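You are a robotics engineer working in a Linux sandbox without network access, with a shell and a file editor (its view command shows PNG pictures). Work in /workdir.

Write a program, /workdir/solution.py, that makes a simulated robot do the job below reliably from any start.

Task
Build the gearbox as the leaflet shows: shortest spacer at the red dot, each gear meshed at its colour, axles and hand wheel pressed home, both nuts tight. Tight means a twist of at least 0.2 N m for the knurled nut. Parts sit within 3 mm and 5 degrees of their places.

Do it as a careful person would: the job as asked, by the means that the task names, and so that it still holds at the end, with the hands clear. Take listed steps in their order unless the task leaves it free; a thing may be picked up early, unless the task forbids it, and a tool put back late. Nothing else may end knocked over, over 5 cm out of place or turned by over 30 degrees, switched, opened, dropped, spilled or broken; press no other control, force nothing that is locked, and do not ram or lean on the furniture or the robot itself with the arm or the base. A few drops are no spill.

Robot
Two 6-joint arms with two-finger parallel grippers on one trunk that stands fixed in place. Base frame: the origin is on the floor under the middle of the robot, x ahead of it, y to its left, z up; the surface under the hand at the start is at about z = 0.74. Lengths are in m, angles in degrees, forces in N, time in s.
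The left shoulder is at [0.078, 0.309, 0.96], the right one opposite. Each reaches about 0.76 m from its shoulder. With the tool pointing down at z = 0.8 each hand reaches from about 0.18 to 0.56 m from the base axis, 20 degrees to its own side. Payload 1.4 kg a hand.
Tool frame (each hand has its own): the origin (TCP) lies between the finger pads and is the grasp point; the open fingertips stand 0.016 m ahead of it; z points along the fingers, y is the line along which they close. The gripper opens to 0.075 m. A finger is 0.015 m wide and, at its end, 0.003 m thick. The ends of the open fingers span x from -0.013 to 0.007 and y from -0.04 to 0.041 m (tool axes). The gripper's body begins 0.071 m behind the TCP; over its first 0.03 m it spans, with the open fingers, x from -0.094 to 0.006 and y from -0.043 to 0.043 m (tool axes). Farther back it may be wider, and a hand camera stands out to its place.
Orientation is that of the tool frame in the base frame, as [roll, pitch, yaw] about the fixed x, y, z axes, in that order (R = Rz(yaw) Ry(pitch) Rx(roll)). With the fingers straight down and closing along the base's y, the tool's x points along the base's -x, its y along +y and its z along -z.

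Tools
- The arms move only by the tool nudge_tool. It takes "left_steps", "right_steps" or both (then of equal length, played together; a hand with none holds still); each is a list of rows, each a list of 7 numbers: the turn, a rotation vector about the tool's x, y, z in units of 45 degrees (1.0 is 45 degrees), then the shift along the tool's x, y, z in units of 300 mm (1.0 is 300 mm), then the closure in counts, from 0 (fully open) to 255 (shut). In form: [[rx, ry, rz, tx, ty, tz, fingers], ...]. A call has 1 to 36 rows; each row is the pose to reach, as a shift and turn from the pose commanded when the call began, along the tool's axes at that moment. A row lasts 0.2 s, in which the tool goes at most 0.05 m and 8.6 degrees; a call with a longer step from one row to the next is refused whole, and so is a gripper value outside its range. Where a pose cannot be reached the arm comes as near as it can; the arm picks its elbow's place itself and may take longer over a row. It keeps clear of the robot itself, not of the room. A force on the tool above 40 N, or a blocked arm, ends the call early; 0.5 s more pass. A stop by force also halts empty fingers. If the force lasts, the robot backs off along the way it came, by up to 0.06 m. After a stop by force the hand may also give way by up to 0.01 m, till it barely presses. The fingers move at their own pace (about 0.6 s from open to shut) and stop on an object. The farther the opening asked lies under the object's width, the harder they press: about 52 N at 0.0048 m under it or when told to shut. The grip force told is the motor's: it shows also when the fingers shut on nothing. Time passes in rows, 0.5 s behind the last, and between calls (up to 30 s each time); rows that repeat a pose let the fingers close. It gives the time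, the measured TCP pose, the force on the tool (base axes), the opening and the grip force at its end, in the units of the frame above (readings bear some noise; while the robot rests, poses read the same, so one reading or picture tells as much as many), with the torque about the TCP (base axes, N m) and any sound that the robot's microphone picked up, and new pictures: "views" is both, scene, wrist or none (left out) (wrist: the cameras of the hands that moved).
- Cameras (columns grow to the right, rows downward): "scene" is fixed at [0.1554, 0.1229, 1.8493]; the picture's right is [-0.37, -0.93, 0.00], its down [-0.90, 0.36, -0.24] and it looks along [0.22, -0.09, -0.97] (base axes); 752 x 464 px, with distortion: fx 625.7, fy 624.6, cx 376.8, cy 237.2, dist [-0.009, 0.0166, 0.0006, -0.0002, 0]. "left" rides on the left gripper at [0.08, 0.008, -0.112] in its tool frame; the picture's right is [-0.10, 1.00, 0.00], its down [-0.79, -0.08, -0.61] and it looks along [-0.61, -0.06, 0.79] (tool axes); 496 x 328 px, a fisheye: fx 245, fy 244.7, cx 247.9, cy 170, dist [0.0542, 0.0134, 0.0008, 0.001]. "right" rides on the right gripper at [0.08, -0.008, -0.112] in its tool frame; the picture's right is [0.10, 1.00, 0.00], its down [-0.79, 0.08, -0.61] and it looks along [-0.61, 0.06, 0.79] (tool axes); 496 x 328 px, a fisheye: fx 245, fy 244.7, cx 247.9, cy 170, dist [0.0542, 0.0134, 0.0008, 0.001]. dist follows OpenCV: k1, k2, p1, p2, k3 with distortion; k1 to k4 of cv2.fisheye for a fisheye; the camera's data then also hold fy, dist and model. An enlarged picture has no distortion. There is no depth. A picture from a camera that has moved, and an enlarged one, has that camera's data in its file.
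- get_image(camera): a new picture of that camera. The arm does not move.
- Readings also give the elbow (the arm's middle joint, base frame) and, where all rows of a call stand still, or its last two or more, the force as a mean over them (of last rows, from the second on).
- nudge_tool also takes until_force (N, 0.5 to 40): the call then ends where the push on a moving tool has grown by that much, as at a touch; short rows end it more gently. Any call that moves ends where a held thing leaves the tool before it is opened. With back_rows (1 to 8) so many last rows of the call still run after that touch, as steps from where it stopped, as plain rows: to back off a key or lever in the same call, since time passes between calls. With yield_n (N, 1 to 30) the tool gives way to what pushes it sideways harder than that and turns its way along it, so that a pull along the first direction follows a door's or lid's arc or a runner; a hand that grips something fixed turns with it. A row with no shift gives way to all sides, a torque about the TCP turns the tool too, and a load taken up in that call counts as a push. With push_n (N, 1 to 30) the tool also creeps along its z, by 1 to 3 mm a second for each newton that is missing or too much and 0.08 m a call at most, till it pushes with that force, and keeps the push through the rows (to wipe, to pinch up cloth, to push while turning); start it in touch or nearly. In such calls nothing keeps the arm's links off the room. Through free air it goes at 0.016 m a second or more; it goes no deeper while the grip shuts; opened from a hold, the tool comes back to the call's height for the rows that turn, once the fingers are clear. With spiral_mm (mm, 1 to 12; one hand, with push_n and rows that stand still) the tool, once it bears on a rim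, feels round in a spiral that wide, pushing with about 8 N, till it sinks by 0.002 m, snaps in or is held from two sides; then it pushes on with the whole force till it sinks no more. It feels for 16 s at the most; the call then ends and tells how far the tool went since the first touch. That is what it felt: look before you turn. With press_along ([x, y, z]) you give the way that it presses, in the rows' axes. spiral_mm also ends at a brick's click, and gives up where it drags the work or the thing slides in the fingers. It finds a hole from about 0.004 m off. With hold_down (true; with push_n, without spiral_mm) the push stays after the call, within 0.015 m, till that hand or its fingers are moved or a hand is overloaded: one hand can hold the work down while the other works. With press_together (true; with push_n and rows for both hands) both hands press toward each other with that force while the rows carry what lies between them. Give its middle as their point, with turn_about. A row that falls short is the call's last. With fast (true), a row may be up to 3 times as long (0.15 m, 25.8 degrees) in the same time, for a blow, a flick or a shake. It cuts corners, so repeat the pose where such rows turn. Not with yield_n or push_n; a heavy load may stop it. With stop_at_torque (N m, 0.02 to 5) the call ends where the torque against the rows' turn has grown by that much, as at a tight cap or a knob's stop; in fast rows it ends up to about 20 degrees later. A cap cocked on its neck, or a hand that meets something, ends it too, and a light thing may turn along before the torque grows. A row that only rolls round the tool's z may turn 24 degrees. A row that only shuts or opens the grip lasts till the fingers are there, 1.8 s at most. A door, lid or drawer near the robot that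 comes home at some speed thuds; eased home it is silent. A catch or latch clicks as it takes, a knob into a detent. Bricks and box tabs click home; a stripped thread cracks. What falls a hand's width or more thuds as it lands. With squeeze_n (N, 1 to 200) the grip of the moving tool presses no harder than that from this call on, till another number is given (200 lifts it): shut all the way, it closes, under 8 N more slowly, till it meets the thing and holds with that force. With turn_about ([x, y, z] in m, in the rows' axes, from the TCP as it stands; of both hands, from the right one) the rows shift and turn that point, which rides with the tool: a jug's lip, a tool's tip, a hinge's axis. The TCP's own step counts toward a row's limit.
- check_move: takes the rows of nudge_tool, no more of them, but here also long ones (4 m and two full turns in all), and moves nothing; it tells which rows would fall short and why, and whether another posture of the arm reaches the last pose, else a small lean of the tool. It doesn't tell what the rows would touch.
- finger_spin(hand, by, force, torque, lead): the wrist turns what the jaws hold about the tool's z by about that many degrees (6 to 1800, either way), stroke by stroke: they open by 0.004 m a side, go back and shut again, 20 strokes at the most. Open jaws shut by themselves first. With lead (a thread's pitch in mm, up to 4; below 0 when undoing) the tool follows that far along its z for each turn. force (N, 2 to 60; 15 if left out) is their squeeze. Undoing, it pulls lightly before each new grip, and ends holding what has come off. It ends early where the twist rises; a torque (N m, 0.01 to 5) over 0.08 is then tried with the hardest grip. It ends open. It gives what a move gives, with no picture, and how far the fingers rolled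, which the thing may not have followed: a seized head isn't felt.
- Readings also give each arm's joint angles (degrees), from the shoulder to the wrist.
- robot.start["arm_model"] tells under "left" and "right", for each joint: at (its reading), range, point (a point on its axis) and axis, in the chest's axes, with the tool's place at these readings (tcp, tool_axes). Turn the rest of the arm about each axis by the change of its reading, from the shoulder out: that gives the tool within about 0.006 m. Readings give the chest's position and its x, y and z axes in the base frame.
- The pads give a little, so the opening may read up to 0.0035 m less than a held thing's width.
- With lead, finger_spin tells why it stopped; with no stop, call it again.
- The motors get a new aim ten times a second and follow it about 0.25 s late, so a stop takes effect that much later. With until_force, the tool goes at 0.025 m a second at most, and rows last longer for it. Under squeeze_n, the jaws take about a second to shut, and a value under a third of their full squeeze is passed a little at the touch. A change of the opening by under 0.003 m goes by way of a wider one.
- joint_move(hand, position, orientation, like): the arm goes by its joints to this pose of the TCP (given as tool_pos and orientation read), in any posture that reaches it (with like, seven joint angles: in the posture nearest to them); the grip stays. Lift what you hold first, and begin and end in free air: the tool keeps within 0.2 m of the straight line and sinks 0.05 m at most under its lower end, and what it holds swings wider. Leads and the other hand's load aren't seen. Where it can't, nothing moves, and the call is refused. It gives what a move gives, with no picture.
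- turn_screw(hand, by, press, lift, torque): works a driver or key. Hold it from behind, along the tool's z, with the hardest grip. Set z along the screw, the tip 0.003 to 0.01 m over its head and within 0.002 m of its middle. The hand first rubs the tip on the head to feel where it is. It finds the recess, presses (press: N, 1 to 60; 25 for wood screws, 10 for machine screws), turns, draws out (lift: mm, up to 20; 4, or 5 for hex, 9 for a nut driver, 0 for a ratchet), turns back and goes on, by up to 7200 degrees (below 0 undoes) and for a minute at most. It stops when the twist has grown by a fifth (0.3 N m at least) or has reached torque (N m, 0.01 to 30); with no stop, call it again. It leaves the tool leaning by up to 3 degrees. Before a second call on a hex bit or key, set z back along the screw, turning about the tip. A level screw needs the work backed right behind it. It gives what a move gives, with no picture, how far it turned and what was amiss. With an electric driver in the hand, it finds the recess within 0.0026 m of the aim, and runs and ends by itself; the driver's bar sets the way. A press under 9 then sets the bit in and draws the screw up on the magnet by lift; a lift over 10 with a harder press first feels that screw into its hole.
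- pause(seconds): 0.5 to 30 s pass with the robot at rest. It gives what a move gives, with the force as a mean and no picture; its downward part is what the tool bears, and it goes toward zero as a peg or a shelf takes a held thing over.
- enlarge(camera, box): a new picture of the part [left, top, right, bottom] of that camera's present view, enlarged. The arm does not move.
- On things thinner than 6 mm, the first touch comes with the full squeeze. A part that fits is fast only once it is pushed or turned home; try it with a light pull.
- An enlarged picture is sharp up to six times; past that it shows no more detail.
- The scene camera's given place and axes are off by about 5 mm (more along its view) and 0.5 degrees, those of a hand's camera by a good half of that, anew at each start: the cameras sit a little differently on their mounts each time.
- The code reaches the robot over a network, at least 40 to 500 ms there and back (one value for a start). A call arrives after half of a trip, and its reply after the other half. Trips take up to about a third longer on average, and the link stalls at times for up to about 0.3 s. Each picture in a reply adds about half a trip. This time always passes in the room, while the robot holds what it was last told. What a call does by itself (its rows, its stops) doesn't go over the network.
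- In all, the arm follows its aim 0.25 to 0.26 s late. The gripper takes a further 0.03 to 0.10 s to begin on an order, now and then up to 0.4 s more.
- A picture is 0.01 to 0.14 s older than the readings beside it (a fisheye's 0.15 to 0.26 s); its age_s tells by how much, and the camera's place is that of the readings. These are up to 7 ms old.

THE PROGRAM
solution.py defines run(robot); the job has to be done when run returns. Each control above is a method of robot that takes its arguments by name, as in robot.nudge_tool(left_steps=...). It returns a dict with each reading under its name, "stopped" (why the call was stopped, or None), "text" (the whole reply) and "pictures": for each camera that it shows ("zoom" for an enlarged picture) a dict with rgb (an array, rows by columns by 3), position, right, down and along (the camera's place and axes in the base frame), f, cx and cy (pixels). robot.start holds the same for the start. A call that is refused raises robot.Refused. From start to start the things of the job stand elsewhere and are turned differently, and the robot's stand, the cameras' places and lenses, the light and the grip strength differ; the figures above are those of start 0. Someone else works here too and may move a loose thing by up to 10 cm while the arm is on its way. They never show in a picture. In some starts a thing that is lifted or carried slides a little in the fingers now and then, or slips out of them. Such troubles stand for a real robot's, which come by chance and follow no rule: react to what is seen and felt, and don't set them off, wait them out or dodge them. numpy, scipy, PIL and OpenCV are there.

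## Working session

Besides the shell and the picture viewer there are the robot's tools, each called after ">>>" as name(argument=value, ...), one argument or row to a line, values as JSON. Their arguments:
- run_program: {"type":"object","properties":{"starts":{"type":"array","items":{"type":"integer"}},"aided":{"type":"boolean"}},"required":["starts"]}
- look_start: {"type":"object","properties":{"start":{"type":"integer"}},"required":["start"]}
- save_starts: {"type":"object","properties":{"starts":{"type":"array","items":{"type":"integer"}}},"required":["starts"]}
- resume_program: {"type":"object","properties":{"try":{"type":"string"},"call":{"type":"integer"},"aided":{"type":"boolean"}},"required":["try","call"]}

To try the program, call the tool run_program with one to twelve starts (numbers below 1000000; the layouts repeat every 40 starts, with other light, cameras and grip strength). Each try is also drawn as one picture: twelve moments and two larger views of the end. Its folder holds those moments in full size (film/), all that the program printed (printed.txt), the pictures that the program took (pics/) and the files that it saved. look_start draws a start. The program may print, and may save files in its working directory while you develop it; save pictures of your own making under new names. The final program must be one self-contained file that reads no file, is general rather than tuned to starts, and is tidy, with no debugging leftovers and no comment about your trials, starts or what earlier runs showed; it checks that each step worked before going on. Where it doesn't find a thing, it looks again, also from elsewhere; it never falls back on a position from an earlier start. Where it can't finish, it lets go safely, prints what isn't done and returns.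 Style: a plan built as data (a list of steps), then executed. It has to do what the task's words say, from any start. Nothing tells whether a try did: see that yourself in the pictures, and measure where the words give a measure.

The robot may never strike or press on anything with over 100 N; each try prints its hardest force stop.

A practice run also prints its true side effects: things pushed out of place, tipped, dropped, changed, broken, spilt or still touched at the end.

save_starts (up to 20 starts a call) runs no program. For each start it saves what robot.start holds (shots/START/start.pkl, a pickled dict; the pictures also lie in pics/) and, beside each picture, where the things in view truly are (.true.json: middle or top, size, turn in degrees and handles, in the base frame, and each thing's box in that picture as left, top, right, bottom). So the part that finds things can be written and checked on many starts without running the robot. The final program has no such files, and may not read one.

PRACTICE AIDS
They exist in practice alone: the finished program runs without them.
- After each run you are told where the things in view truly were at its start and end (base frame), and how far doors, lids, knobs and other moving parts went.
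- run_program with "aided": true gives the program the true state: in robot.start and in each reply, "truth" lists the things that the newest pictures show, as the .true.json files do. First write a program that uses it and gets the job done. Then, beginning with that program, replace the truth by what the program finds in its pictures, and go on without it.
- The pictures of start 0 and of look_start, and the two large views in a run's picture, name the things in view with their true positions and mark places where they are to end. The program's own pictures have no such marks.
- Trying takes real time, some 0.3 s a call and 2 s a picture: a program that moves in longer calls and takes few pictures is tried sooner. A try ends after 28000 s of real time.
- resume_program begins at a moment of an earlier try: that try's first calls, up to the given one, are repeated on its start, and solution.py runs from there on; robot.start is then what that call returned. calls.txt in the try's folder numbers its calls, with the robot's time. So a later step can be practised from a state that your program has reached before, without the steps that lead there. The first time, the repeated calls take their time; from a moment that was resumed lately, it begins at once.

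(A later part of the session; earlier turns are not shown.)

>>> run_program(
  starts=[0,1,2,3,4,5,6,7,8,9,10,11],
  aided=true,
)

```text
start 0: the program ran to its end; ended at 1115 s after 641 calls; force stops 0; side effects: none; picture: runs/026_start0/film.png
truly, at the start (base frame, m): gearbox base middle [0.424, 0.061, 0.792], turned 174.0 degrees; shortest spacer middle [0.383, 0.295, 0.75], turned 178.0 degrees; red gearbox gear middle [0.346, -0.237, 0.755], turned -90.0 degrees; short spacer middle [0.314, 0.5, 0.752], turned 44.0 degrees; blue gearbox gear middle [0.377, -0.406, 0.751], turned 102.0 degrees; long spacer middle [0.41, 0.215, 0.762], turned -141.0 degrees; green gearbox gear middle [0.346, -0.157, 0.755], turned -90.0 degrees; longest spacer middle [0.454, 0.383, 0.768], turned 7.0 degrees; orange gearbox gear middle [0.421, -0.232, 0.761], turned -90.0 degrees; gearbox pillar middle [0.62, -0.204, 0.771], turned 31.0 degrees; gearbox pillar middle [0.565, -0.028, 0.771], turned -160.0 degrees; gearbox bridge middle [0.329, 0.322, 0.759], turned -92.0 degrees; steel axle middle [0.487, 0.396, 0.788], turned -92.0 degrees; steel axle middle [0.485, 0.342, 0.788], turned -92.0 degrees; steel axle middle [0.483, 0.287, 0.788], turned -92.0 degrees; steel axle middle [0.481, 0.232, 0.788], turned -92.0 degrees
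truly, at the end (base frame, m): gearbox base middle [0.424, 0.061, 0.792], turned 174.0 degrees; red gearbox gear middle [0.484, 0.054, 0.785], turned -103.0 degrees; short spacer middle [0.444, 0.059, 0.774], turned 74.0 degrees; blue gearbox gear middle [0.444, 0.059, 0.797], turned 125.0 degrees; long spacer middle [0.404, 0.064, 0.78], turned 150.0 degrees; green gearbox gear middle [0.404, 0.064, 0.809], turned -51.0 degrees; longest spacer middle [0.364, 0.068, 0.786], turned -64.0 degrees; orange gearbox gear middle [0.363, 0.068, 0.827], turned 41.0 degrees; gearbox pillar middle [0.317, 0.073, 0.793], turned 11.0 degrees; gearbox pillar middle [0.531, 0.05, 0.793], turned -151.0 degrees; gearbox bridge middle [0.424, 0.061, 0.827], turned 174.0 degrees; steel axle middle [0.444, 0.059, 0.79], turned -132.0 degrees; steel axle middle [0.404, 0.064, 0.79], turned -112.0 degrees; steel axle middle [0.484, 0.054, 0.79], turned -112.0 degrees; knurled nut middle [0.531, 0.049, 0.842], turned 66.0 degrees; knurled nut middle [0.511, -0.137, 0.75], turned -179.0 degrees

start 1: the program ran to its end; ended at 1971 s after 841 calls; force stops 0; side effects: none; picture: runs/026_start1/film.png
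truly, at the start (base frame, m): gearbox base middle [0.428, 0.036, 0.792], turned 117.0 degrees; shortest spacer middle [0.394, 0.28, 0.75], turned 90.0 degrees; red gearbox gear middle [0.298, -0.289, 0.755], turned -87.0 degrees; short spacer middle [0.463, 0.49, 0.752], turned -158.0 degrees; blue gearbox gear middle [0.371, -0.317, 0.755], turned -90.0 degrees; long spacer middle [0.339, 0.238, 0.762], turned 135.0 degrees; green gearbox gear middle [0.296, -0.157, 0.755], turned -90.0 degrees; longest spacer middle [0.344, 0.357, 0.768], turned -10.0 degrees; orange gearbox gear middle [0.371, -0.232, 0.761], turned -90.0 degrees; gearbox pillar middle [0.457, -0.453, 0.771], turned 140.0 degrees; gearbox pillar middle [0.381, -0.413, 0.771], turned -153.0 degrees; gearbox bridge middle [0.294, 0.322, 0.759], turned -89.0 degrees; steel axle middle [0.448, 0.405, 0.788], turned -89.0 degrees; steel axle middle [0.449, 0.35, 0.788], turned -89.0 degrees; steel axle middle [0.45, 0.295, 0.788], turned -89.0 degrees; steel axle middle [0.451, 0.24, 0.788], turned -89.0 degrees
truly, at the end (base frame, m): gearbox base middle [0.426, 0.034, 0.792], turned 119.0 degrees; red gearbox gear middle [0.454, -0.02, 0.785], turned -162.0 degrees; short spacer middle [0.435, 0.016, 0.774], turned -136.0 degrees; blue gearbox gear middle [0.436, 0.016, 0.797], turned -162.0 degrees; long spacer middle [0.416, 0.051, 0.78], turned 88.0 degrees; green gearbox gear middle [0.416, 0.051, 0.809], turned 23.0 degrees; longest spacer middle [0.397, 0.087, 0.786], turned 20.0 degrees; orange gearbox gear middle [0.397, 0.087, 0.827], turned -34.0 degrees; gearbox pillar middle [0.477, -0.061, 0.793], turned 92.0 degrees; gearbox pillar middle [0.374, 0.129, 0.793], turned -23.0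 degrees; gearbox bridge middle [0.426, 0.034, 0.827], turned 119.0 degrees; steel axle middle [0.416, 0.051, 0.79], turned -137.0 degrees; steel axle middle [0.435, 0.016, 0.79], turned -127.0 degrees; steel axle middle [0.455, -0.019, 0.79], turned -118.0 degrees; knurled nut middle [0.477, -0.061, 0.836], turned -2.0 degrees; knurled nut middle [0.374, 0.128, 0.836], turned 4.0 degrees

start 2: the program ran to its end; ended at 1685 s after 824 calls; force stops 0; side effects: none; picture: runs/026_start2/film.png
truly, at the start (base frame, m): gearbox base middle [0.4, 0.042, 0.792], turned 117.0 degrees; shortest spacer middle [0.429, 0.305, 0.75], turned -95.0 degrees; red gearbox gear middle [0.346, -0.237, 0.755], turned -90.0 degrees; short spacer middle [0.409, 0.452, 0.756], turned 141.0 degrees; blue gearbox gear middle [0.376, -0.403, 0.751], turned 171.0 degrees; long spacer middle [0.39, 0.277, 0.762], turned 30.0 degrees; green gearbox gear middle [0.346, -0.157, 0.755], turned -90.0 degrees; longest spacer middle [0.475, 0.356, 0.768], turned -10.0 degrees; orange gearbox gear middle [0.454, -0.298, 0.761], turned 51.0 degrees; gearbox pillar middle [0.293, -0.427, 0.771], turned 140.0 degrees; gearbox pillar middle [0.55, 0.024, 0.771], turned 122.0 degrees; gearbox bridge middle [0.347, 0.343, 0.759], turned -95.0 degrees; steel axle middle [0.508, 0.409, 0.788], turned -95.0 degrees; steel axle middle [0.503, 0.354, 0.788], turned -95.0 degrees; steel axle middle [0.498, 0.299, 0.788], turned -95.0 degrees; steel axle middle [0.493, 0.244, 0.788], turned -95.0 degrees
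truly, at the end (base frame, m): gearbox base middle [0.4, 0.042, 0.792], turned 117.0 degrees; red gearbox gear middle [0.428, -0.012, 0.785], turned 18.0 degrees; blue gearbox gear middle [0.409, 0.024, 0.797], turned 133.0 degrees; long spacer middle [0.391, 0.061, 0.78], turned 59.0 degrees; green gearbox gear middle [0.39, 0.061, 0.809], turned -158.0 degrees; longest spacer middle [0.372, 0.097, 0.786], turned -32.0 degrees; orange gearbox gear middle [0.372, 0.096, 0.827], turned 119.0 degrees; gearbox pillar middle [0.45, -0.053, 0.793], turned -162.0 degrees; gearbox pillar middle [0.351, 0.139, 0.793], turned 111.0 degrees; gearbox bridge middle [0.4, 0.043, 0.827], turned 117.0 degrees; steel axle middle [0.391, 0.06, 0.79], turned -145.0 degrees; steel axle middle [0.428, -0.011, 0.79], turned -135.0 degrees; steel axle middle [0.409, 0.025, 0.79], turned -122.0 degrees; knurled nut middle [0.45, -0.053, 0.836], turned -86.0 degrees; knurled nut middle [0.35, 0.138, 0.836], turned -145.0 degrees; hand wheel middle [0.372, 0.096, 0.842], turned -5.0 degrees

start 3: the program ran to its end; ended at 1790 s after 851 calls; force stops 0; side effects: none; picture: runs/026_start3/film.png
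truly, at the start (base frame, m): gearbox base middle [0.543, 0.043, 0.792], turned -91.0 degrees; shortest spacer middle [0.487, 0.302, 0.75], turned -123.0 degrees; red gearbox gear middle [0.409, -0.256, 0.755], turned -87.0 degrees; short spacer middle [0.532, 0.405, 0.756], turned -158.0 degrees; blue gearbox gear middle [0.52, -0.342, 0.755], turned -174.0 degrees; long spacer middle [0.575, 0.195, 0.758], turned 94.0 degrees; green gearbox gear middle [0.429, -0.046, 0.751], turned 112.0 degrees; longest spacer middle [0.507, 0.373, 0.768], turned -160.0 degrees; orange gearbox gear middle [0.519, -0.262, 0.761], turned 18.0 degrees; gearbox pillar middle [0.37, 0.054, 0.771], turned 106.0 degrees; gearbox pillar middle [0.559, -0.194, 0.775], turned -157.0 degrees; gearbox bridge middle [0.435, 0.359, 0.759], turned -87.0 degrees; steel axle middle [0.585, 0.448, 0.788], turned -87.0 degrees; steel axle middle [0.588, 0.393, 0.788], turned -87.0 degrees; steel axle middle [0.592, 0.338, 0.788], turned -87.0 degrees; steel axle middle [0.595, 0.283, 0.788], turned -87.0 degrees
truly, at the end (base frame, m): gearbox base middle [0.544, 0.043, 0.792], turned -91.0 degrees; red gearbox gear middle [0.546, 0.103, 0.785], turned -32.0 degrees; short spacer middle [0.545, 0.063, 0.774], turned 148.0 degrees; blue gearbox gear middle [0.544, 0.063, 0.797], turned -158.0 degrees; long spacer middle [0.544, 0.023, 0.78], turned 132.0 degrees; green gearbox gear middle [0.544, 0.023, 0.809], turned 120.0 degrees; longest spacer middle [0.544, -0.017, 0.786], turned -179.0 degrees; orange gearbox gear middle [0.544, -0.017, 0.827], turned 64.0 degrees; gearbox pillar middle [0.547, 0.15, 0.793], turned 130.0 degrees; gearbox pillar middle [0.542, -0.065, 0.793], turned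 -107.0 degrees; gearbox bridge middle [0.545, 0.043, 0.827], turned -91.0 degrees; steel axle middle [0.544, 0.063, 0.79], turned -121.0 degrees; steel axle middle [0.545, 0.103, 0.79], turned -106.0 degrees; steel axle middle [0.544, 0.023, 0.79], turned -106.0 degrees; knurled nut middle [0.546, 0.151, 0.836], turned -2.0 degrees; knurled nut middle [0.542, -0.065, 0.836], turned -71.0 degrees

start 4: the program ran to its end; ended at 2035 s after 911 calls; force stops 0; side effects: none; picture: runs/026_start4/film.png
truly, at the start (base frame, m): gearbox base middle [0.488, 0.106, 0.792], turned -87.0 degrees; shortest spacer middle [0.495, 0.373, 0.75], turned -35.0 degrees; red gearbox gear middle [0.401, -0.212, 0.755], turned 87.0 degrees; short spacer middle [0.493, 0.508, 0.756], turned -87.0 degrees; blue gearbox gear middle [0.487, -0.285, 0.755], turned -88.0 degrees; long spacer middle [0.432, 0.343, 0.762], turned -64.0 degrees; green gearbox gear middle [0.406, -0.128, 0.755], turned -88.0 degrees; longest spacer middle [0.426, 0.424, 0.768], turned -162.0 degrees; orange gearbox gear middle [0.514, -0.185, 0.761], turned 117.0 degrees; gearbox pillar middle [0.371, 0.014, 0.771], turned 114.0 degrees; gearbox pillar middle [0.403, -0.31, 0.775], turned 104.0 degrees; gearbox bridge middle [0.376, 0.404, 0.759], turned -87.0 degrees; steel axle middle [0.527, 0.492, 0.788], turned -87.0 degrees; steel axle middle [0.53, 0.438, 0.788], turned -87.0 degrees; steel axle middle [0.533, 0.383, 0.788], turned -87.0 degrees; steel axle middle [0.535, 0.328, 0.788], turned -87.0 degrees
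truly, at the end (base frame, m): gearbox base middle [0.488, 0.106, 0.792], turned -87.0 degrees; red gearbox gear middle [0.485, 0.166, 0.785], turned 126.0 degrees; short spacer middle [0.487, 0.126, 0.774], turned -28.0 degrees; blue gearbox gear middle [0.487, 0.126, 0.797], turned -36.0 degrees; long spacer middle [0.489, 0.086, 0.78], turned -70.0 degrees; green gearbox gear middle [0.49, 0.086, 0.809], turned -81.0 degrees; longest spacer middle [0.492, 0.046, 0.786], turned 138.0 degrees; orange gearbox gear middle [0.492, 0.045, 0.827], turned 143.0 degrees; gearbox pillar middle [0.482, 0.214, 0.793], turned 65.0 degrees; gearbox pillar middle [0.494, -0.003, 0.793], turned 175.0 degrees; gearbox bridge middle [0.488, 0.105, 0.827], turned -87.0 degrees; steel axle middle [0.487, 0.126, 0.79], turned -126.0 degrees; steel axle middle [0.485, 0.166, 0.79], turned -121.0 degrees; steel axle middle [0.489, 0.086, 0.79], turned -106.0 degrees; knurled nut middle [0.494, -0.002, 0.836], turned 52.0 degrees; knurled nut middle [0.482, 0.214, 0.836], turned 104.0 degrees

start 5: the program ran to its end; ended at 1492 s after 783 calls; force stops 0; side effects: none; picture: runs/026_start5/film.png
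truly, at the start (base frame, m): gearbox base middle [0.522, 0.154, 0.792], turned -2.0 degrees; shortest spacer middle [0.52, 0.346, 0.75], turned -91.0 degrees; red gearbox gear middle [0.446, -0.187, 0.755], turned -90.0 degrees; short spacer middle [0.552, 0.431, 0.756], turned 24.0 degrees; blue gearbox gear middle [0.47, -0.278, 0.755], turned 121.0 degrees; long spacer middle [0.502, 0.293, 0.762], turned -169.0 degrees; green gearbox gear middle [0.446, -0.107, 0.755], turned -90.0 degrees; longest spacer middle [0.551, 0.365, 0.768], turned 164.0 degrees; orange gearbox gear middle [0.521, -0.182, 0.761], turned -90.0 degrees; gearbox pillar middle [0.594, -0.135, 0.775], turned -141.0 degrees; gearbox pillar middle [0.708, -0.274, 0.771], turned -142.0 degrees; gearbox bridge middle [0.435, 0.378, 0.759], turned -91.0 degrees; steel axle middle [0.592, 0.455, 0.788], turned -91.0 degrees; steel axle middle [0.591, 0.4, 0.788], turned -91.0 degrees; steel axle middle [0.59, 0.345, 0.788], turned -91.0 degrees; steel axle middle [0.589, 0.29, 0.788], turned -91.0 degrees
truly, at the end (base frame, m): gearbox base middle [0.523, 0.154, 0.792], turned -1.0 degrees; shortest spacer middle [0.462, 0.155, 0.768], turned -102.0 degrees; red gearbox gear middle [0.462, 0.155, 0.785], turned -122.0 degrees; short spacer middle [0.503, 0.154, 0.774], turned 164.0 degrees; blue gearbox gear middle [0.503, 0.155, 0.797], turned -167.0 degrees; long spacer middle [0.542, 0.154, 0.78], turned -167.0 degrees; green gearbox gear middle [0.543, 0.154, 0.809], turned -47.0 degrees; longest spacer middle [0.583, 0.153, 0.786], turned 155.0 degrees; orange gearbox gear middle [0.583, 0.153, 0.827], turned -47.0 degrees; gearbox pillar middle [0.415, 0.156, 0.793], turned -110.0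 degrees; gearbox pillar middle [0.631, 0.152, 0.793], turned -71.0 degrees; gearbox bridge middle [0.523, 0.153, 0.827], turned -1.0 degrees; steel axle middle [0.543, 0.154, 0.79], turned -120.0 degrees; steel axle middle [0.503, 0.154, 0.79], turned -120.0 degrees; steel axle middle [0.462, 0.155, 0.79], turned -111.0 degrees; knurled nut middle [0.415, 0.156, 0.836], turned -141.0 degrees

start 6: the program ran to its end; ended at 1466 s after 716 calls; force stops 0; side effects: none; picture: runs/026_start6/film.png
truly, at the start (base frame, m): gearbox base middle [0.467, 0.167, 0.792], turned 89.0 degrees; shortest spacer middle [0.479, 0.399, 0.75], turned -66.0 degrees; red gearbox gear middle [0.447, -0.149, 0.755], turned -87.0 degrees; short spacer middle [0.569, 0.552, 0.756], turned 146.0 degrees; blue gearbox gear middle [0.526, -0.226, 0.755], turned -87.0 degrees; long spacer middle [0.479, 0.354, 0.762], turned 116.0 degrees; green gearbox gear middle [0.443, -0.069, 0.755], turned -87.0 degrees; longest spacer middle [0.522, 0.466, 0.768], turned -93.0 degrees; orange gearbox gear middle [0.522, -0.141, 0.761], turned -87.0 degrees; gearbox pillar middle [0.601, -0.095, 0.775], turned 131.0 degrees; gearbox pillar middle [0.522, -0.349, 0.771], turned 62.0 degrees; gearbox bridge middle [0.436, 0.444, 0.759], turned -93.0 degrees; steel axle middle [0.595, 0.517, 0.788], turned -93.0 degrees; steel axle middle [0.592, 0.462, 0.788], turned -93.0 degrees; steel axle middle [0.59, 0.407, 0.788], turned -93.0 degrees; steel axle middle [0.587, 0.353, 0.788], turned -93.0 degrees
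truly, at the end (base frame, m): gearbox base middle [0.467, 0.167, 0.792], turned 89.0 degrees; shortest spacer middle [0.466, 0.106, 0.768], turned -75.0 degrees; red gearbox gear middle [0.466, 0.107, 0.785], turned -92.0 degrees; short spacer middle [0.467, 0.147, 0.774], turned 115.0 degrees; blue gearbox gear middle [0.467, 0.148, 0.797], turned -92.0 degrees; long spacer middle [0.468, 0.187, 0.78], turned 78.0 degrees; green gearbox gear middle [0.468, 0.187, 0.809], turned -54.0 degrees; longest spacer middle [0.469, 0.228, 0.786], turned 157.0 degrees; orange gearbox gear middle [0.47, 0.228, 0.827], turned -57.0 degrees; gearbox pillar middle [0.47, 0.276, 0.793], turned 102.0 degrees; gearbox pillar middle [0.464, 0.059, 0.793], turned 114.0 degrees; gearbox bridge middle [0.467, 0.167, 0.827], turned 89.0 degrees; steel axle middle [0.469, 0.228, 0.79], turned -123.0 degrees; steel axle middle [0.467, 0.147, 0.79], turned -133.0 degrees; steel axle middle [0.468, 0.187, 0.79], turned -113.0 degrees; steel axle middle [0.466, 0.107, 0.79], turned -122.0 degrees

start 7: the program ran to its end; ended at 1309 s after 716 calls; force stops 0; side effects: none; picture: runs/026_start7/film.png
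truly, at the start (base frame, m): gearbox base middle [0.424, 0.113, 0.792], turned 21.0 degrees; shortest spacer middle [0.485, 0.364, 0.75], turned -88.0 degrees; red gearbox gear middle [0.396, -0.137, 0.755], turned -90.0 degrees; short spacer middle [0.441, 0.471, 0.756], turned 91.0 degrees; blue gearbox gear middle [0.449, -0.309, 0.751], turned 112.0 degrees; long spacer middle [0.525, 0.334, 0.762], turned -21.0 degrees; green gearbox gear middle [0.396, -0.057, 0.755], turned -90.0 degrees; longest spacer middle [0.453, 0.403, 0.768], turned -38.0 degrees; orange gearbox gear middle [0.471, -0.132, 0.761], turned -90.0 degrees; gearbox pillar middle [0.586, 0.04, 0.771], turned 36.0 degrees; gearbox pillar middle [0.311, -0.092, 0.771], turned -48.0 degrees; gearbox bridge middle [0.399, 0.391, 0.759], turned -88.0 degrees; steel axle middle [0.552, 0.475, 0.788], turned -88.0 degrees; steel axle middle [0.553, 0.42, 0.788], turned -88.0 degrees; steel axle middle [0.555, 0.365, 0.788], turned -88.0 degrees; steel axle middle [0.556, 0.31, 0.788], turned -88.0 degrees
truly, at the end (base frame, m): gearbox base middle [0.424, 0.114, 0.792], turned 21.0 degrees; red gearbox gear middle [0.367, 0.093, 0.785], turned -115.0 degrees; short spacer middle [0.405, 0.106, 0.774], turned 12.0 degrees; blue gearbox gear middle [0.405, 0.107, 0.797], turned 143.0 degrees; long spacer middle [0.443, 0.121, 0.78], turned -140.0 degrees; green gearbox gear middle [0.442, 0.121, 0.809], turned -59.0 degrees; longest spacer middle [0.48, 0.136, 0.786], turned -161.0 degrees; orange gearbox gear middle [0.48, 0.136, 0.827], turned -47.0 degrees; gearbox pillar middle [0.524, 0.152, 0.793], turned 71.0 degrees; gearbox pillar middle [0.323, 0.076, 0.793], turned -97.0 degrees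; gearbox bridge middle [0.424, 0.113, 0.827], turned 21.0 degrees; steel axle middle [0.367, 0.092, 0.79], turned -148.0 degrees; steel axle middle [0.405, 0.107, 0.79], turned -138.0 degrees; steel axle middle [0.443, 0.121, 0.79], turned -99.0 degrees; knurled nut middle [0.323, 0.076, 0.836], turned -94.0 degrees; knurled nut middle [0.732, -0.082, 0.746], turned -154.0 degrees

start 8: the program ran to its end; ended at 1532 s after 733 calls; force stops 0; side effects: none; picture: runs/026_start8/film.png
truly, at the start (base frame, m): gearbox base middle [0.394, 0.088, 0.792], turned 157.0 degrees; shortest spacer middle [0.409, 0.286, 0.75], turned -103.0 degrees; red gearbox gear middle [0.346, -0.237, 0.755], turned -90.0 degrees; short spacer middle [0.344, 0.519, 0.752], turned 98.0 degrees; blue gearbox gear middle [0.421, -0.317, 0.755], turned -90.0 degrees; long spacer middle [0.375, 0.235, 0.762], turned 37.0 degrees; green gearbox gear middle [0.328, -0.053, 0.751], turned -154.0 degrees; longest spacer middle [0.368, 0.378, 0.768], turned -29.0 degrees; orange gearbox gear middle [0.421, -0.232, 0.761], turned -90.0 degrees; gearbox pillar middle [0.396, -0.421, 0.771], turned -133.0 degrees; gearbox pillar middle [0.599, -0.335, 0.771], turned -136.0 degrees; gearbox bridge middle [0.319, 0.328, 0.759], turned -89.0 degrees; steel axle middle [0.473, 0.411, 0.788], turned -89.0 degrees; steel axle middle [0.474, 0.356, 0.788], turned -89.0 degrees; steel axle middle [0.475, 0.301, 0.788], turned -89.0 degrees; steel axle middle [0.476, 0.246, 0.788], turned -89.0 degrees
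truly, at the end (base frame, m): gearbox base middle [0.394, 0.088, 0.792], turned 157.0 degrees; shortest spacer middle [0.449, 0.064, 0.768], turned -72.0 degrees; red gearbox gear middle [0.449, 0.064, 0.785], turned -34.0 degrees; short spacer middle [0.412, 0.08, 0.774], turned -41.0 degrees; blue gearbox gear middle [0.412, 0.08, 0.797], turned -6.0 degrees; long spacer middle [0.375, 0.096, 0.78], turned -43.0 degrees; green gearbox gear middle [0.375, 0.096, 0.809], turned -133.0 degrees; longest spacer middle [0.338, 0.111, 0.786], turned -119.0 degrees; orange gearbox gear middle [0.338, 0.111, 0.827], turned -53.0 degrees; gearbox pillar middle [0.493, 0.046, 0.793], turned -82.0 degrees; gearbox pillar middle [0.294, 0.13, 0.793], turned -145.0 degrees; gearbox bridge middle [0.393, 0.089, 0.827], turned 157.0 degrees; steel axle middle [0.338, 0.111, 0.79], turned -129.0 degrees; steel axle middle [0.375, 0.096, 0.79], turned -129.0 degrees; steel axle middle [0.45, 0.064, 0.79], turned -119.0 degrees; steel axle middle [0.412, 0.08, 0.79], turned -109.0 degrees

start 9: the program ran to its end; ended at 1581 s after 798 calls; force stops 0; side effects: none; picture: runs/026_start9/film.png
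truly, at the start (base frame, m): gearbox base middle [0.504, 0.106, 0.792], turned -87.0 degrees; shortest spacer middle [0.5, 0.356, 0.75], turned -116.0 degrees; red gearbox gear middle [0.405, -0.19, 0.755], turned -94.0 degrees; short spacer middle [0.541, 0.547, 0.752], turned -67.0 degrees; blue gearbox gear middle [0.475, -0.275, 0.755], turned -94.0 degrees; long spacer middle [0.437, 0.308, 0.762], turned 180.0 degrees; green gearbox gear middle [0.374, 0.042, 0.751], turned 24.0 degrees; longest spacer middle [0.486, 0.408, 0.768], turned -90.0 degrees; orange gearbox gear middle [0.508, -0.191, 0.761], turned -146.0 degrees; gearbox pillar middle [0.582, 0.15, 0.771], turned 11.0 degrees; gearbox pillar middle [0.584, -0.169, 0.775], turned -78.0 degrees; gearbox bridge middle [0.401, 0.383, 0.759], turned -90.0 degrees; steel axle middle [0.556, 0.463, 0.788], turned -90.0 degrees; steel axle middle [0.556, 0.408, 0.788], turned -90.0 degrees; steel axle middle [0.556, 0.353, 0.788], turned -90.0 degrees; steel axle middle [0.556, 0.298, 0.788], turned -90.0 degrees
truly, at the end (base frame, m): gearbox base middle [0.505, 0.105, 0.792], turned -87.0 degrees; red gearbox gear middle [0.502, 0.166, 0.785], turned -26.0 degrees; short spacer middle [0.504, 0.126, 0.774], turned -98.0 degrees; blue gearbox gear middle [0.504, 0.125, 0.797], turned -100.0 degrees; long spacer middle [0.506, 0.085, 0.78], turned 169.0 degrees; green gearbox gear middle [0.506, 0.085, 0.809], turned 47.0 degrees; longest spacer middle [0.508, 0.045, 0.786], turned -134.0 degrees; orange gearbox gear middle [0.507, 0.045, 0.827], turned -107.0 degrees; gearbox pillar middle [0.501, 0.213, 0.793], turned 2.0 degrees; gearbox pillar middle [0.509, -0.003, 0.793], turned -29.0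 degrees; gearbox bridge middle [0.505, 0.104, 0.827], turned -87.0 degrees; steel axle middle [0.506, 0.085, 0.79], turned -140.0 degrees; steel axle middle [0.504, 0.126, 0.79], turned -121.0 degrees; steel axle middle [0.502, 0.166, 0.79], turned -110.0 degrees; knurled nut middle [0.5, 0.213, 0.836], turned -82.0 degrees; knurled nut middle [0.51, -0.002, 0.836], turned 178.0 degrees

start 10: the program ran to its end; ended at 2016 s after 896 calls; force stops 0; side effects: none; picture: runs/026_start10/film.png
truly, at the start (base frame, m): gearbox base middle [0.372, 0.056, 0.792], turned -55.0 degrees; shortest spacer middle [0.366, 0.293, 0.75], turned -66.0 degrees; red gearbox gear middle [0.324, -0.286, 0.755], turned -154.0 degrees; short spacer middle [0.367, 0.526, 0.752], turned -79.0 degrees; blue gearbox gear middle [0.447, -0.427, 0.751], turned 53.0 degrees; long spacer middle [0.407, 0.256, 0.762], turned -90.0 degrees; green gearbox gear middle [0.341, -0.14, 0.755], turned -92.0 degrees; longest spacer middle [0.417, 0.356, 0.768], turned 4.0 degrees; orange gearbox gear middle [0.413, -0.218, 0.761], turned -92.0 degrees; gearbox pillar middle [0.401, -0.277, 0.775], turned 94.0 degrees; gearbox pillar middle [0.664, -0.255, 0.771], turned 68.0 degrees; gearbox bridge middle [0.322, 0.341, 0.759], turned -90.0 degrees; steel axle middle [0.477, 0.421, 0.788], turned -90.0 degrees; steel axle middle [0.477, 0.366, 0.788], turned -90.0 degrees; steel axle middle [0.477, 0.311, 0.788], turned -90.0 degrees; steel axle middle [0.477, 0.256, 0.788], turned -90.0 degrees
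truly, at the end (base frame, m): gearbox base middle [0.372, 0.056, 0.792], turned -55.0 degrees; red gearbox gear middle [0.338, 0.106, 0.785], turned -54.0 degrees; short spacer middle [0.361, 0.072, 0.774], turned -97.0 degrees; blue gearbox gear middle [0.361, 0.073, 0.797], turned 176.0 degrees; long spacer middle [0.383, 0.039, 0.78], turned -70.0 degrees; green gearbox gear middle [0.384, 0.039, 0.809], turned -153.0 degrees; longest spacer middle [0.407, 0.006, 0.786], turned -117.0 degrees; orange gearbox gear middle [0.406, 0.006, 0.827], turned -157.0 degrees; gearbox pillar middle [0.31, 0.144, 0.793], turned 154.0 degrees; gearbox pillar middle [0.434, -0.032, 0.793], turned 171.0 degrees; gearbox bridge middle [0.373, 0.056, 0.827], turned -56.0 degrees; steel axle middle [0.383, 0.039, 0.79], turned -150.0 degrees; steel axle middle [0.338, 0.106, 0.79], turned -140.0 degrees; steel axle middle [0.361, 0.072, 0.79], turned -130.0 degrees; knurled nut middle [0.311, 0.145, 0.836], turned -79.0 degrees; knurled nut middle [0.433, -0.033, 0.836], turned -124.0 degrees

start 11: the program ran to its end; ended at 1424 s after 733 calls; force stops 0; side effects: none; picture: runs/026_start11/film.png
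truly, at the start (base frame, m): gearbox base middle [0.484, 0.079, 0.792], turned 12.0 degrees; shortest spacer middle [0.428, 0.297, 0.75], turned -102.0 degrees; red gearbox gear middle [0.395, -0.277, 0.755], turned -90.0 degrees; short spacer middle [0.448, 0.447, 0.756], turned 37.0 degrees; blue gearbox gear middle [0.47, -0.357, 0.755], turned -90.0 degrees; long spacer middle [0.467, 0.268, 0.762], turned 157.0 degrees; green gearbox gear middle [0.4, -0.062, 0.751], turned 175.0 degrees; longest spacer middle [0.431, 0.356, 0.768], turned 141.0 degrees; orange gearbox gear middle [0.47, -0.272, 0.761], turned -90.0 degrees; gearbox pillar middle [0.601, -0.061, 0.771], turned -127.0 degrees; gearbox pillar middle [0.368, -0.204, 0.775], turned 61.0 degrees; gearbox bridge middle [0.38, 0.369, 0.759], turned -98.0 degrees; steel axle middle [0.544, 0.428, 0.788], turned -98.0 degrees; steel axle middle [0.536, 0.373, 0.788], turned -98.0 degrees; steel axle middle [0.529, 0.319, 0.788], turned -98.0 degrees; steel axle middle [0.522, 0.264, 0.788], turned -98.0 degrees
truly, at the end (base frame, m): gearbox base middle [0.484, 0.08, 0.792], turned 11.0 degrees; red gearbox gear middle [0.425, 0.068, 0.785], turned -74.0 degrees; blue gearbox gear middle [0.464, 0.076, 0.797], turned -42.0 degrees; long spacer middle [0.504, 0.084, 0.78], turned 158.0 degrees; green gearbox gear middle [0.504, 0.084, 0.809], turned -160.0 degrees; longest spacer middle [0.543, 0.092, 0.786], turned 133.0 degrees; orange gearbox gear middle [0.543, 0.092, 0.827], turned -69.0 degrees; gearbox pillar middle [0.59, 0.101, 0.793], turned -106.0 degrees; gearbox pillar middle [0.378, 0.059, 0.793], turned -158.0 degrees; gearbox bridge middle [0.483, 0.079, 0.827], turned 11.0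 degrees; steel axle middle [0.425, 0.068, 0.79], turned -127.0 degrees; steel axle middle [0.465, 0.076, 0.79], turned -108.0 degrees; knurled nut middle [0.378, 0.058, 0.836], turned -129.0 degrees; knurled nut middle [0.577, -0.107, 0.746], turned 175.0 degrees; hand wheel middle [0.395, -0.359, 0.752], turned -90.0 degrees; gearbox parts tray middle [0.449, 0.36, 0.752], turned -98.0 degrees
```

```bash
cd /workdir; ls src dev; wc -l src/*; ls runs | tail -15; ls runs/026_start0 | head -30
```

```text
dev:
__pycache__
build.py
cases.py
cl.py
dbg.py
ed.py
em0.py
em1.py
em2.py
fing0.py
lib0.py
mkstate.py
mv.py
pnp.pkl
pnp0.py
rec.py
replay.py
sol.py
st.py
t_plan.py
t_stock.py
tl.py
trk.py
viz.py
x_all.py
x_axle.py
x_close.py
x_full.py
x_joint.py
x_lib.py
x_probe.py
x_rep.py
x_sp.py
x_survey.py
x_t.py
x_touch.py

src:
10_base.py
20_arm.py
30_vision.py
40_shapes.py
45_parts.py
50_calib.py
60_bench.py
65_search.py
70_room.py
75_hands.py
80_mount.py
85_screw.py
90_job.py
  153 src/10_base.py
  222 src/20_arm.py
  254 src/30_vision.py
  161 src/40_shapes.py
   51 src/45_parts.py
   73 src/50_calib.py
  143 src/60_bench.py
  167 src/65_search.py
  174 src/70_room.py
  120 src/75_hands.py
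  208 src/80_mount.py
   77 src/85_screw.py
  159 src/90_job.py
 1962 total
023_start0
024_start0
025_start0
026_start0
026_start1
026_start10
026_start11
026_start2
026_start3
026_start4
026_start5
026_start6
026_start7
026_start8
026_start9
calls.pkl
calls.txt
ck0.pkl
ck1.pkl
ck10.pkl
ck11.pkl
ck12.pkl
ck13.pkl
ck14.pkl
ck15.pkl
ck2.pkl
ck3.pkl
ck4.pkl
ck5.pkl
ck6.pkl
ck7.pkl
ck8.pkl
ck9.pkl
film
film.png
locate.pkl
log.txt
pics
printed.txt
solution.py
v000.jpg
v001.jpg
v002.jpg
v003.jpg
v004.jpg
```

```bash
cd /workdir; for s in 0 1 2 3 4 5 6 7 8 9 10 11; do echo "=== $s"; grep -nE "Looking again|Stopped|Traceback|Error|END|not done|isn't done|Not done" runs/026_start$s/log.txt | cut -c1-220; tail -3 runs/026_start$s/printed.txt | cut -c1-200; done
```

```text
=== 0
360:Looking again, since the base plate is not where it was.
362:Looking again, since the base plate is not where it was.
364:Looking again, since the base plate is not where it was.
366:Looking again, since the base plate is not where it was.
368:Stopped, since the base plate is not where it was. Not done: nut, nut, hand wheel
369:END 641 2054
=== 1
363:Looking again, since the bridge does not go on.
517:END 841 3966
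=== 2
473:Looking again, since the hand wheel does not go on.
502:END 824 3522
=== 3
224:Looking again, since the orange gear is not where it was.
428:Looking again, since the nut does not go on.
542:END 851 3735
=== 4
203:Looking again, since the green gear is not where it was.
417:Looking again, since the hand wheel is not to be seen at its seat.
424:Looking again, since the hand wheel is not to be seen at its seat.
431:Looking again, since the hand wheel is not to be seen at its seat.
433:Looking again, since the base plate is not where it was.
435:Stopped, since the base plate is not where it was. Not done: hand wheel
436:END 911 3809
=== 5
455:END 783 3267
=== 6
474:END 716 3090
=== 7
213:Looking again, since the green gear is not where it was.
365:Looking again, since no hand can bring the nut to its seat.
366:Looking again, since no hand can bring the nut to its seat.
367:Looking again, since no hand can bring the nut to its seat.
368:Looking again, since no hand can bring the nut to its seat.
369:Stopped, since no hand can bring the nut to its seat. Not done: nut, hand wheel
370:END 716 2723
=== 8
443:END 733 3201
=== 9
169:Looking again, since the red gear is not where it was.
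310:Looking again, since the bridge cannot be brought to its seat as it is held.
429:END 798 3378
=== 10
435:Looking again, since the hand wheel is not where it was.
471:Looking again, since the hand wheel is not to be seen at its seat.
478:Looking again, since the hand wheel is not to be seen at its seat.
485:Looking again, since the hand wheel is not to be seen at its seat.
492:Stopped, since the hand wheel is not to be seen at its seat. Not done: hand wheel
493:END 896 3820
=== 11
356:Looking again, since the nut is not where it was.
360:Looking again, since the nut is not where it was.
364:Looking again, since the nut is not where it was.
368:Looking again, since the nut is not where it was.
372:Stopped, since the nut is not where it was. Not done: nut, hand wheel
373:END 733 2819
```

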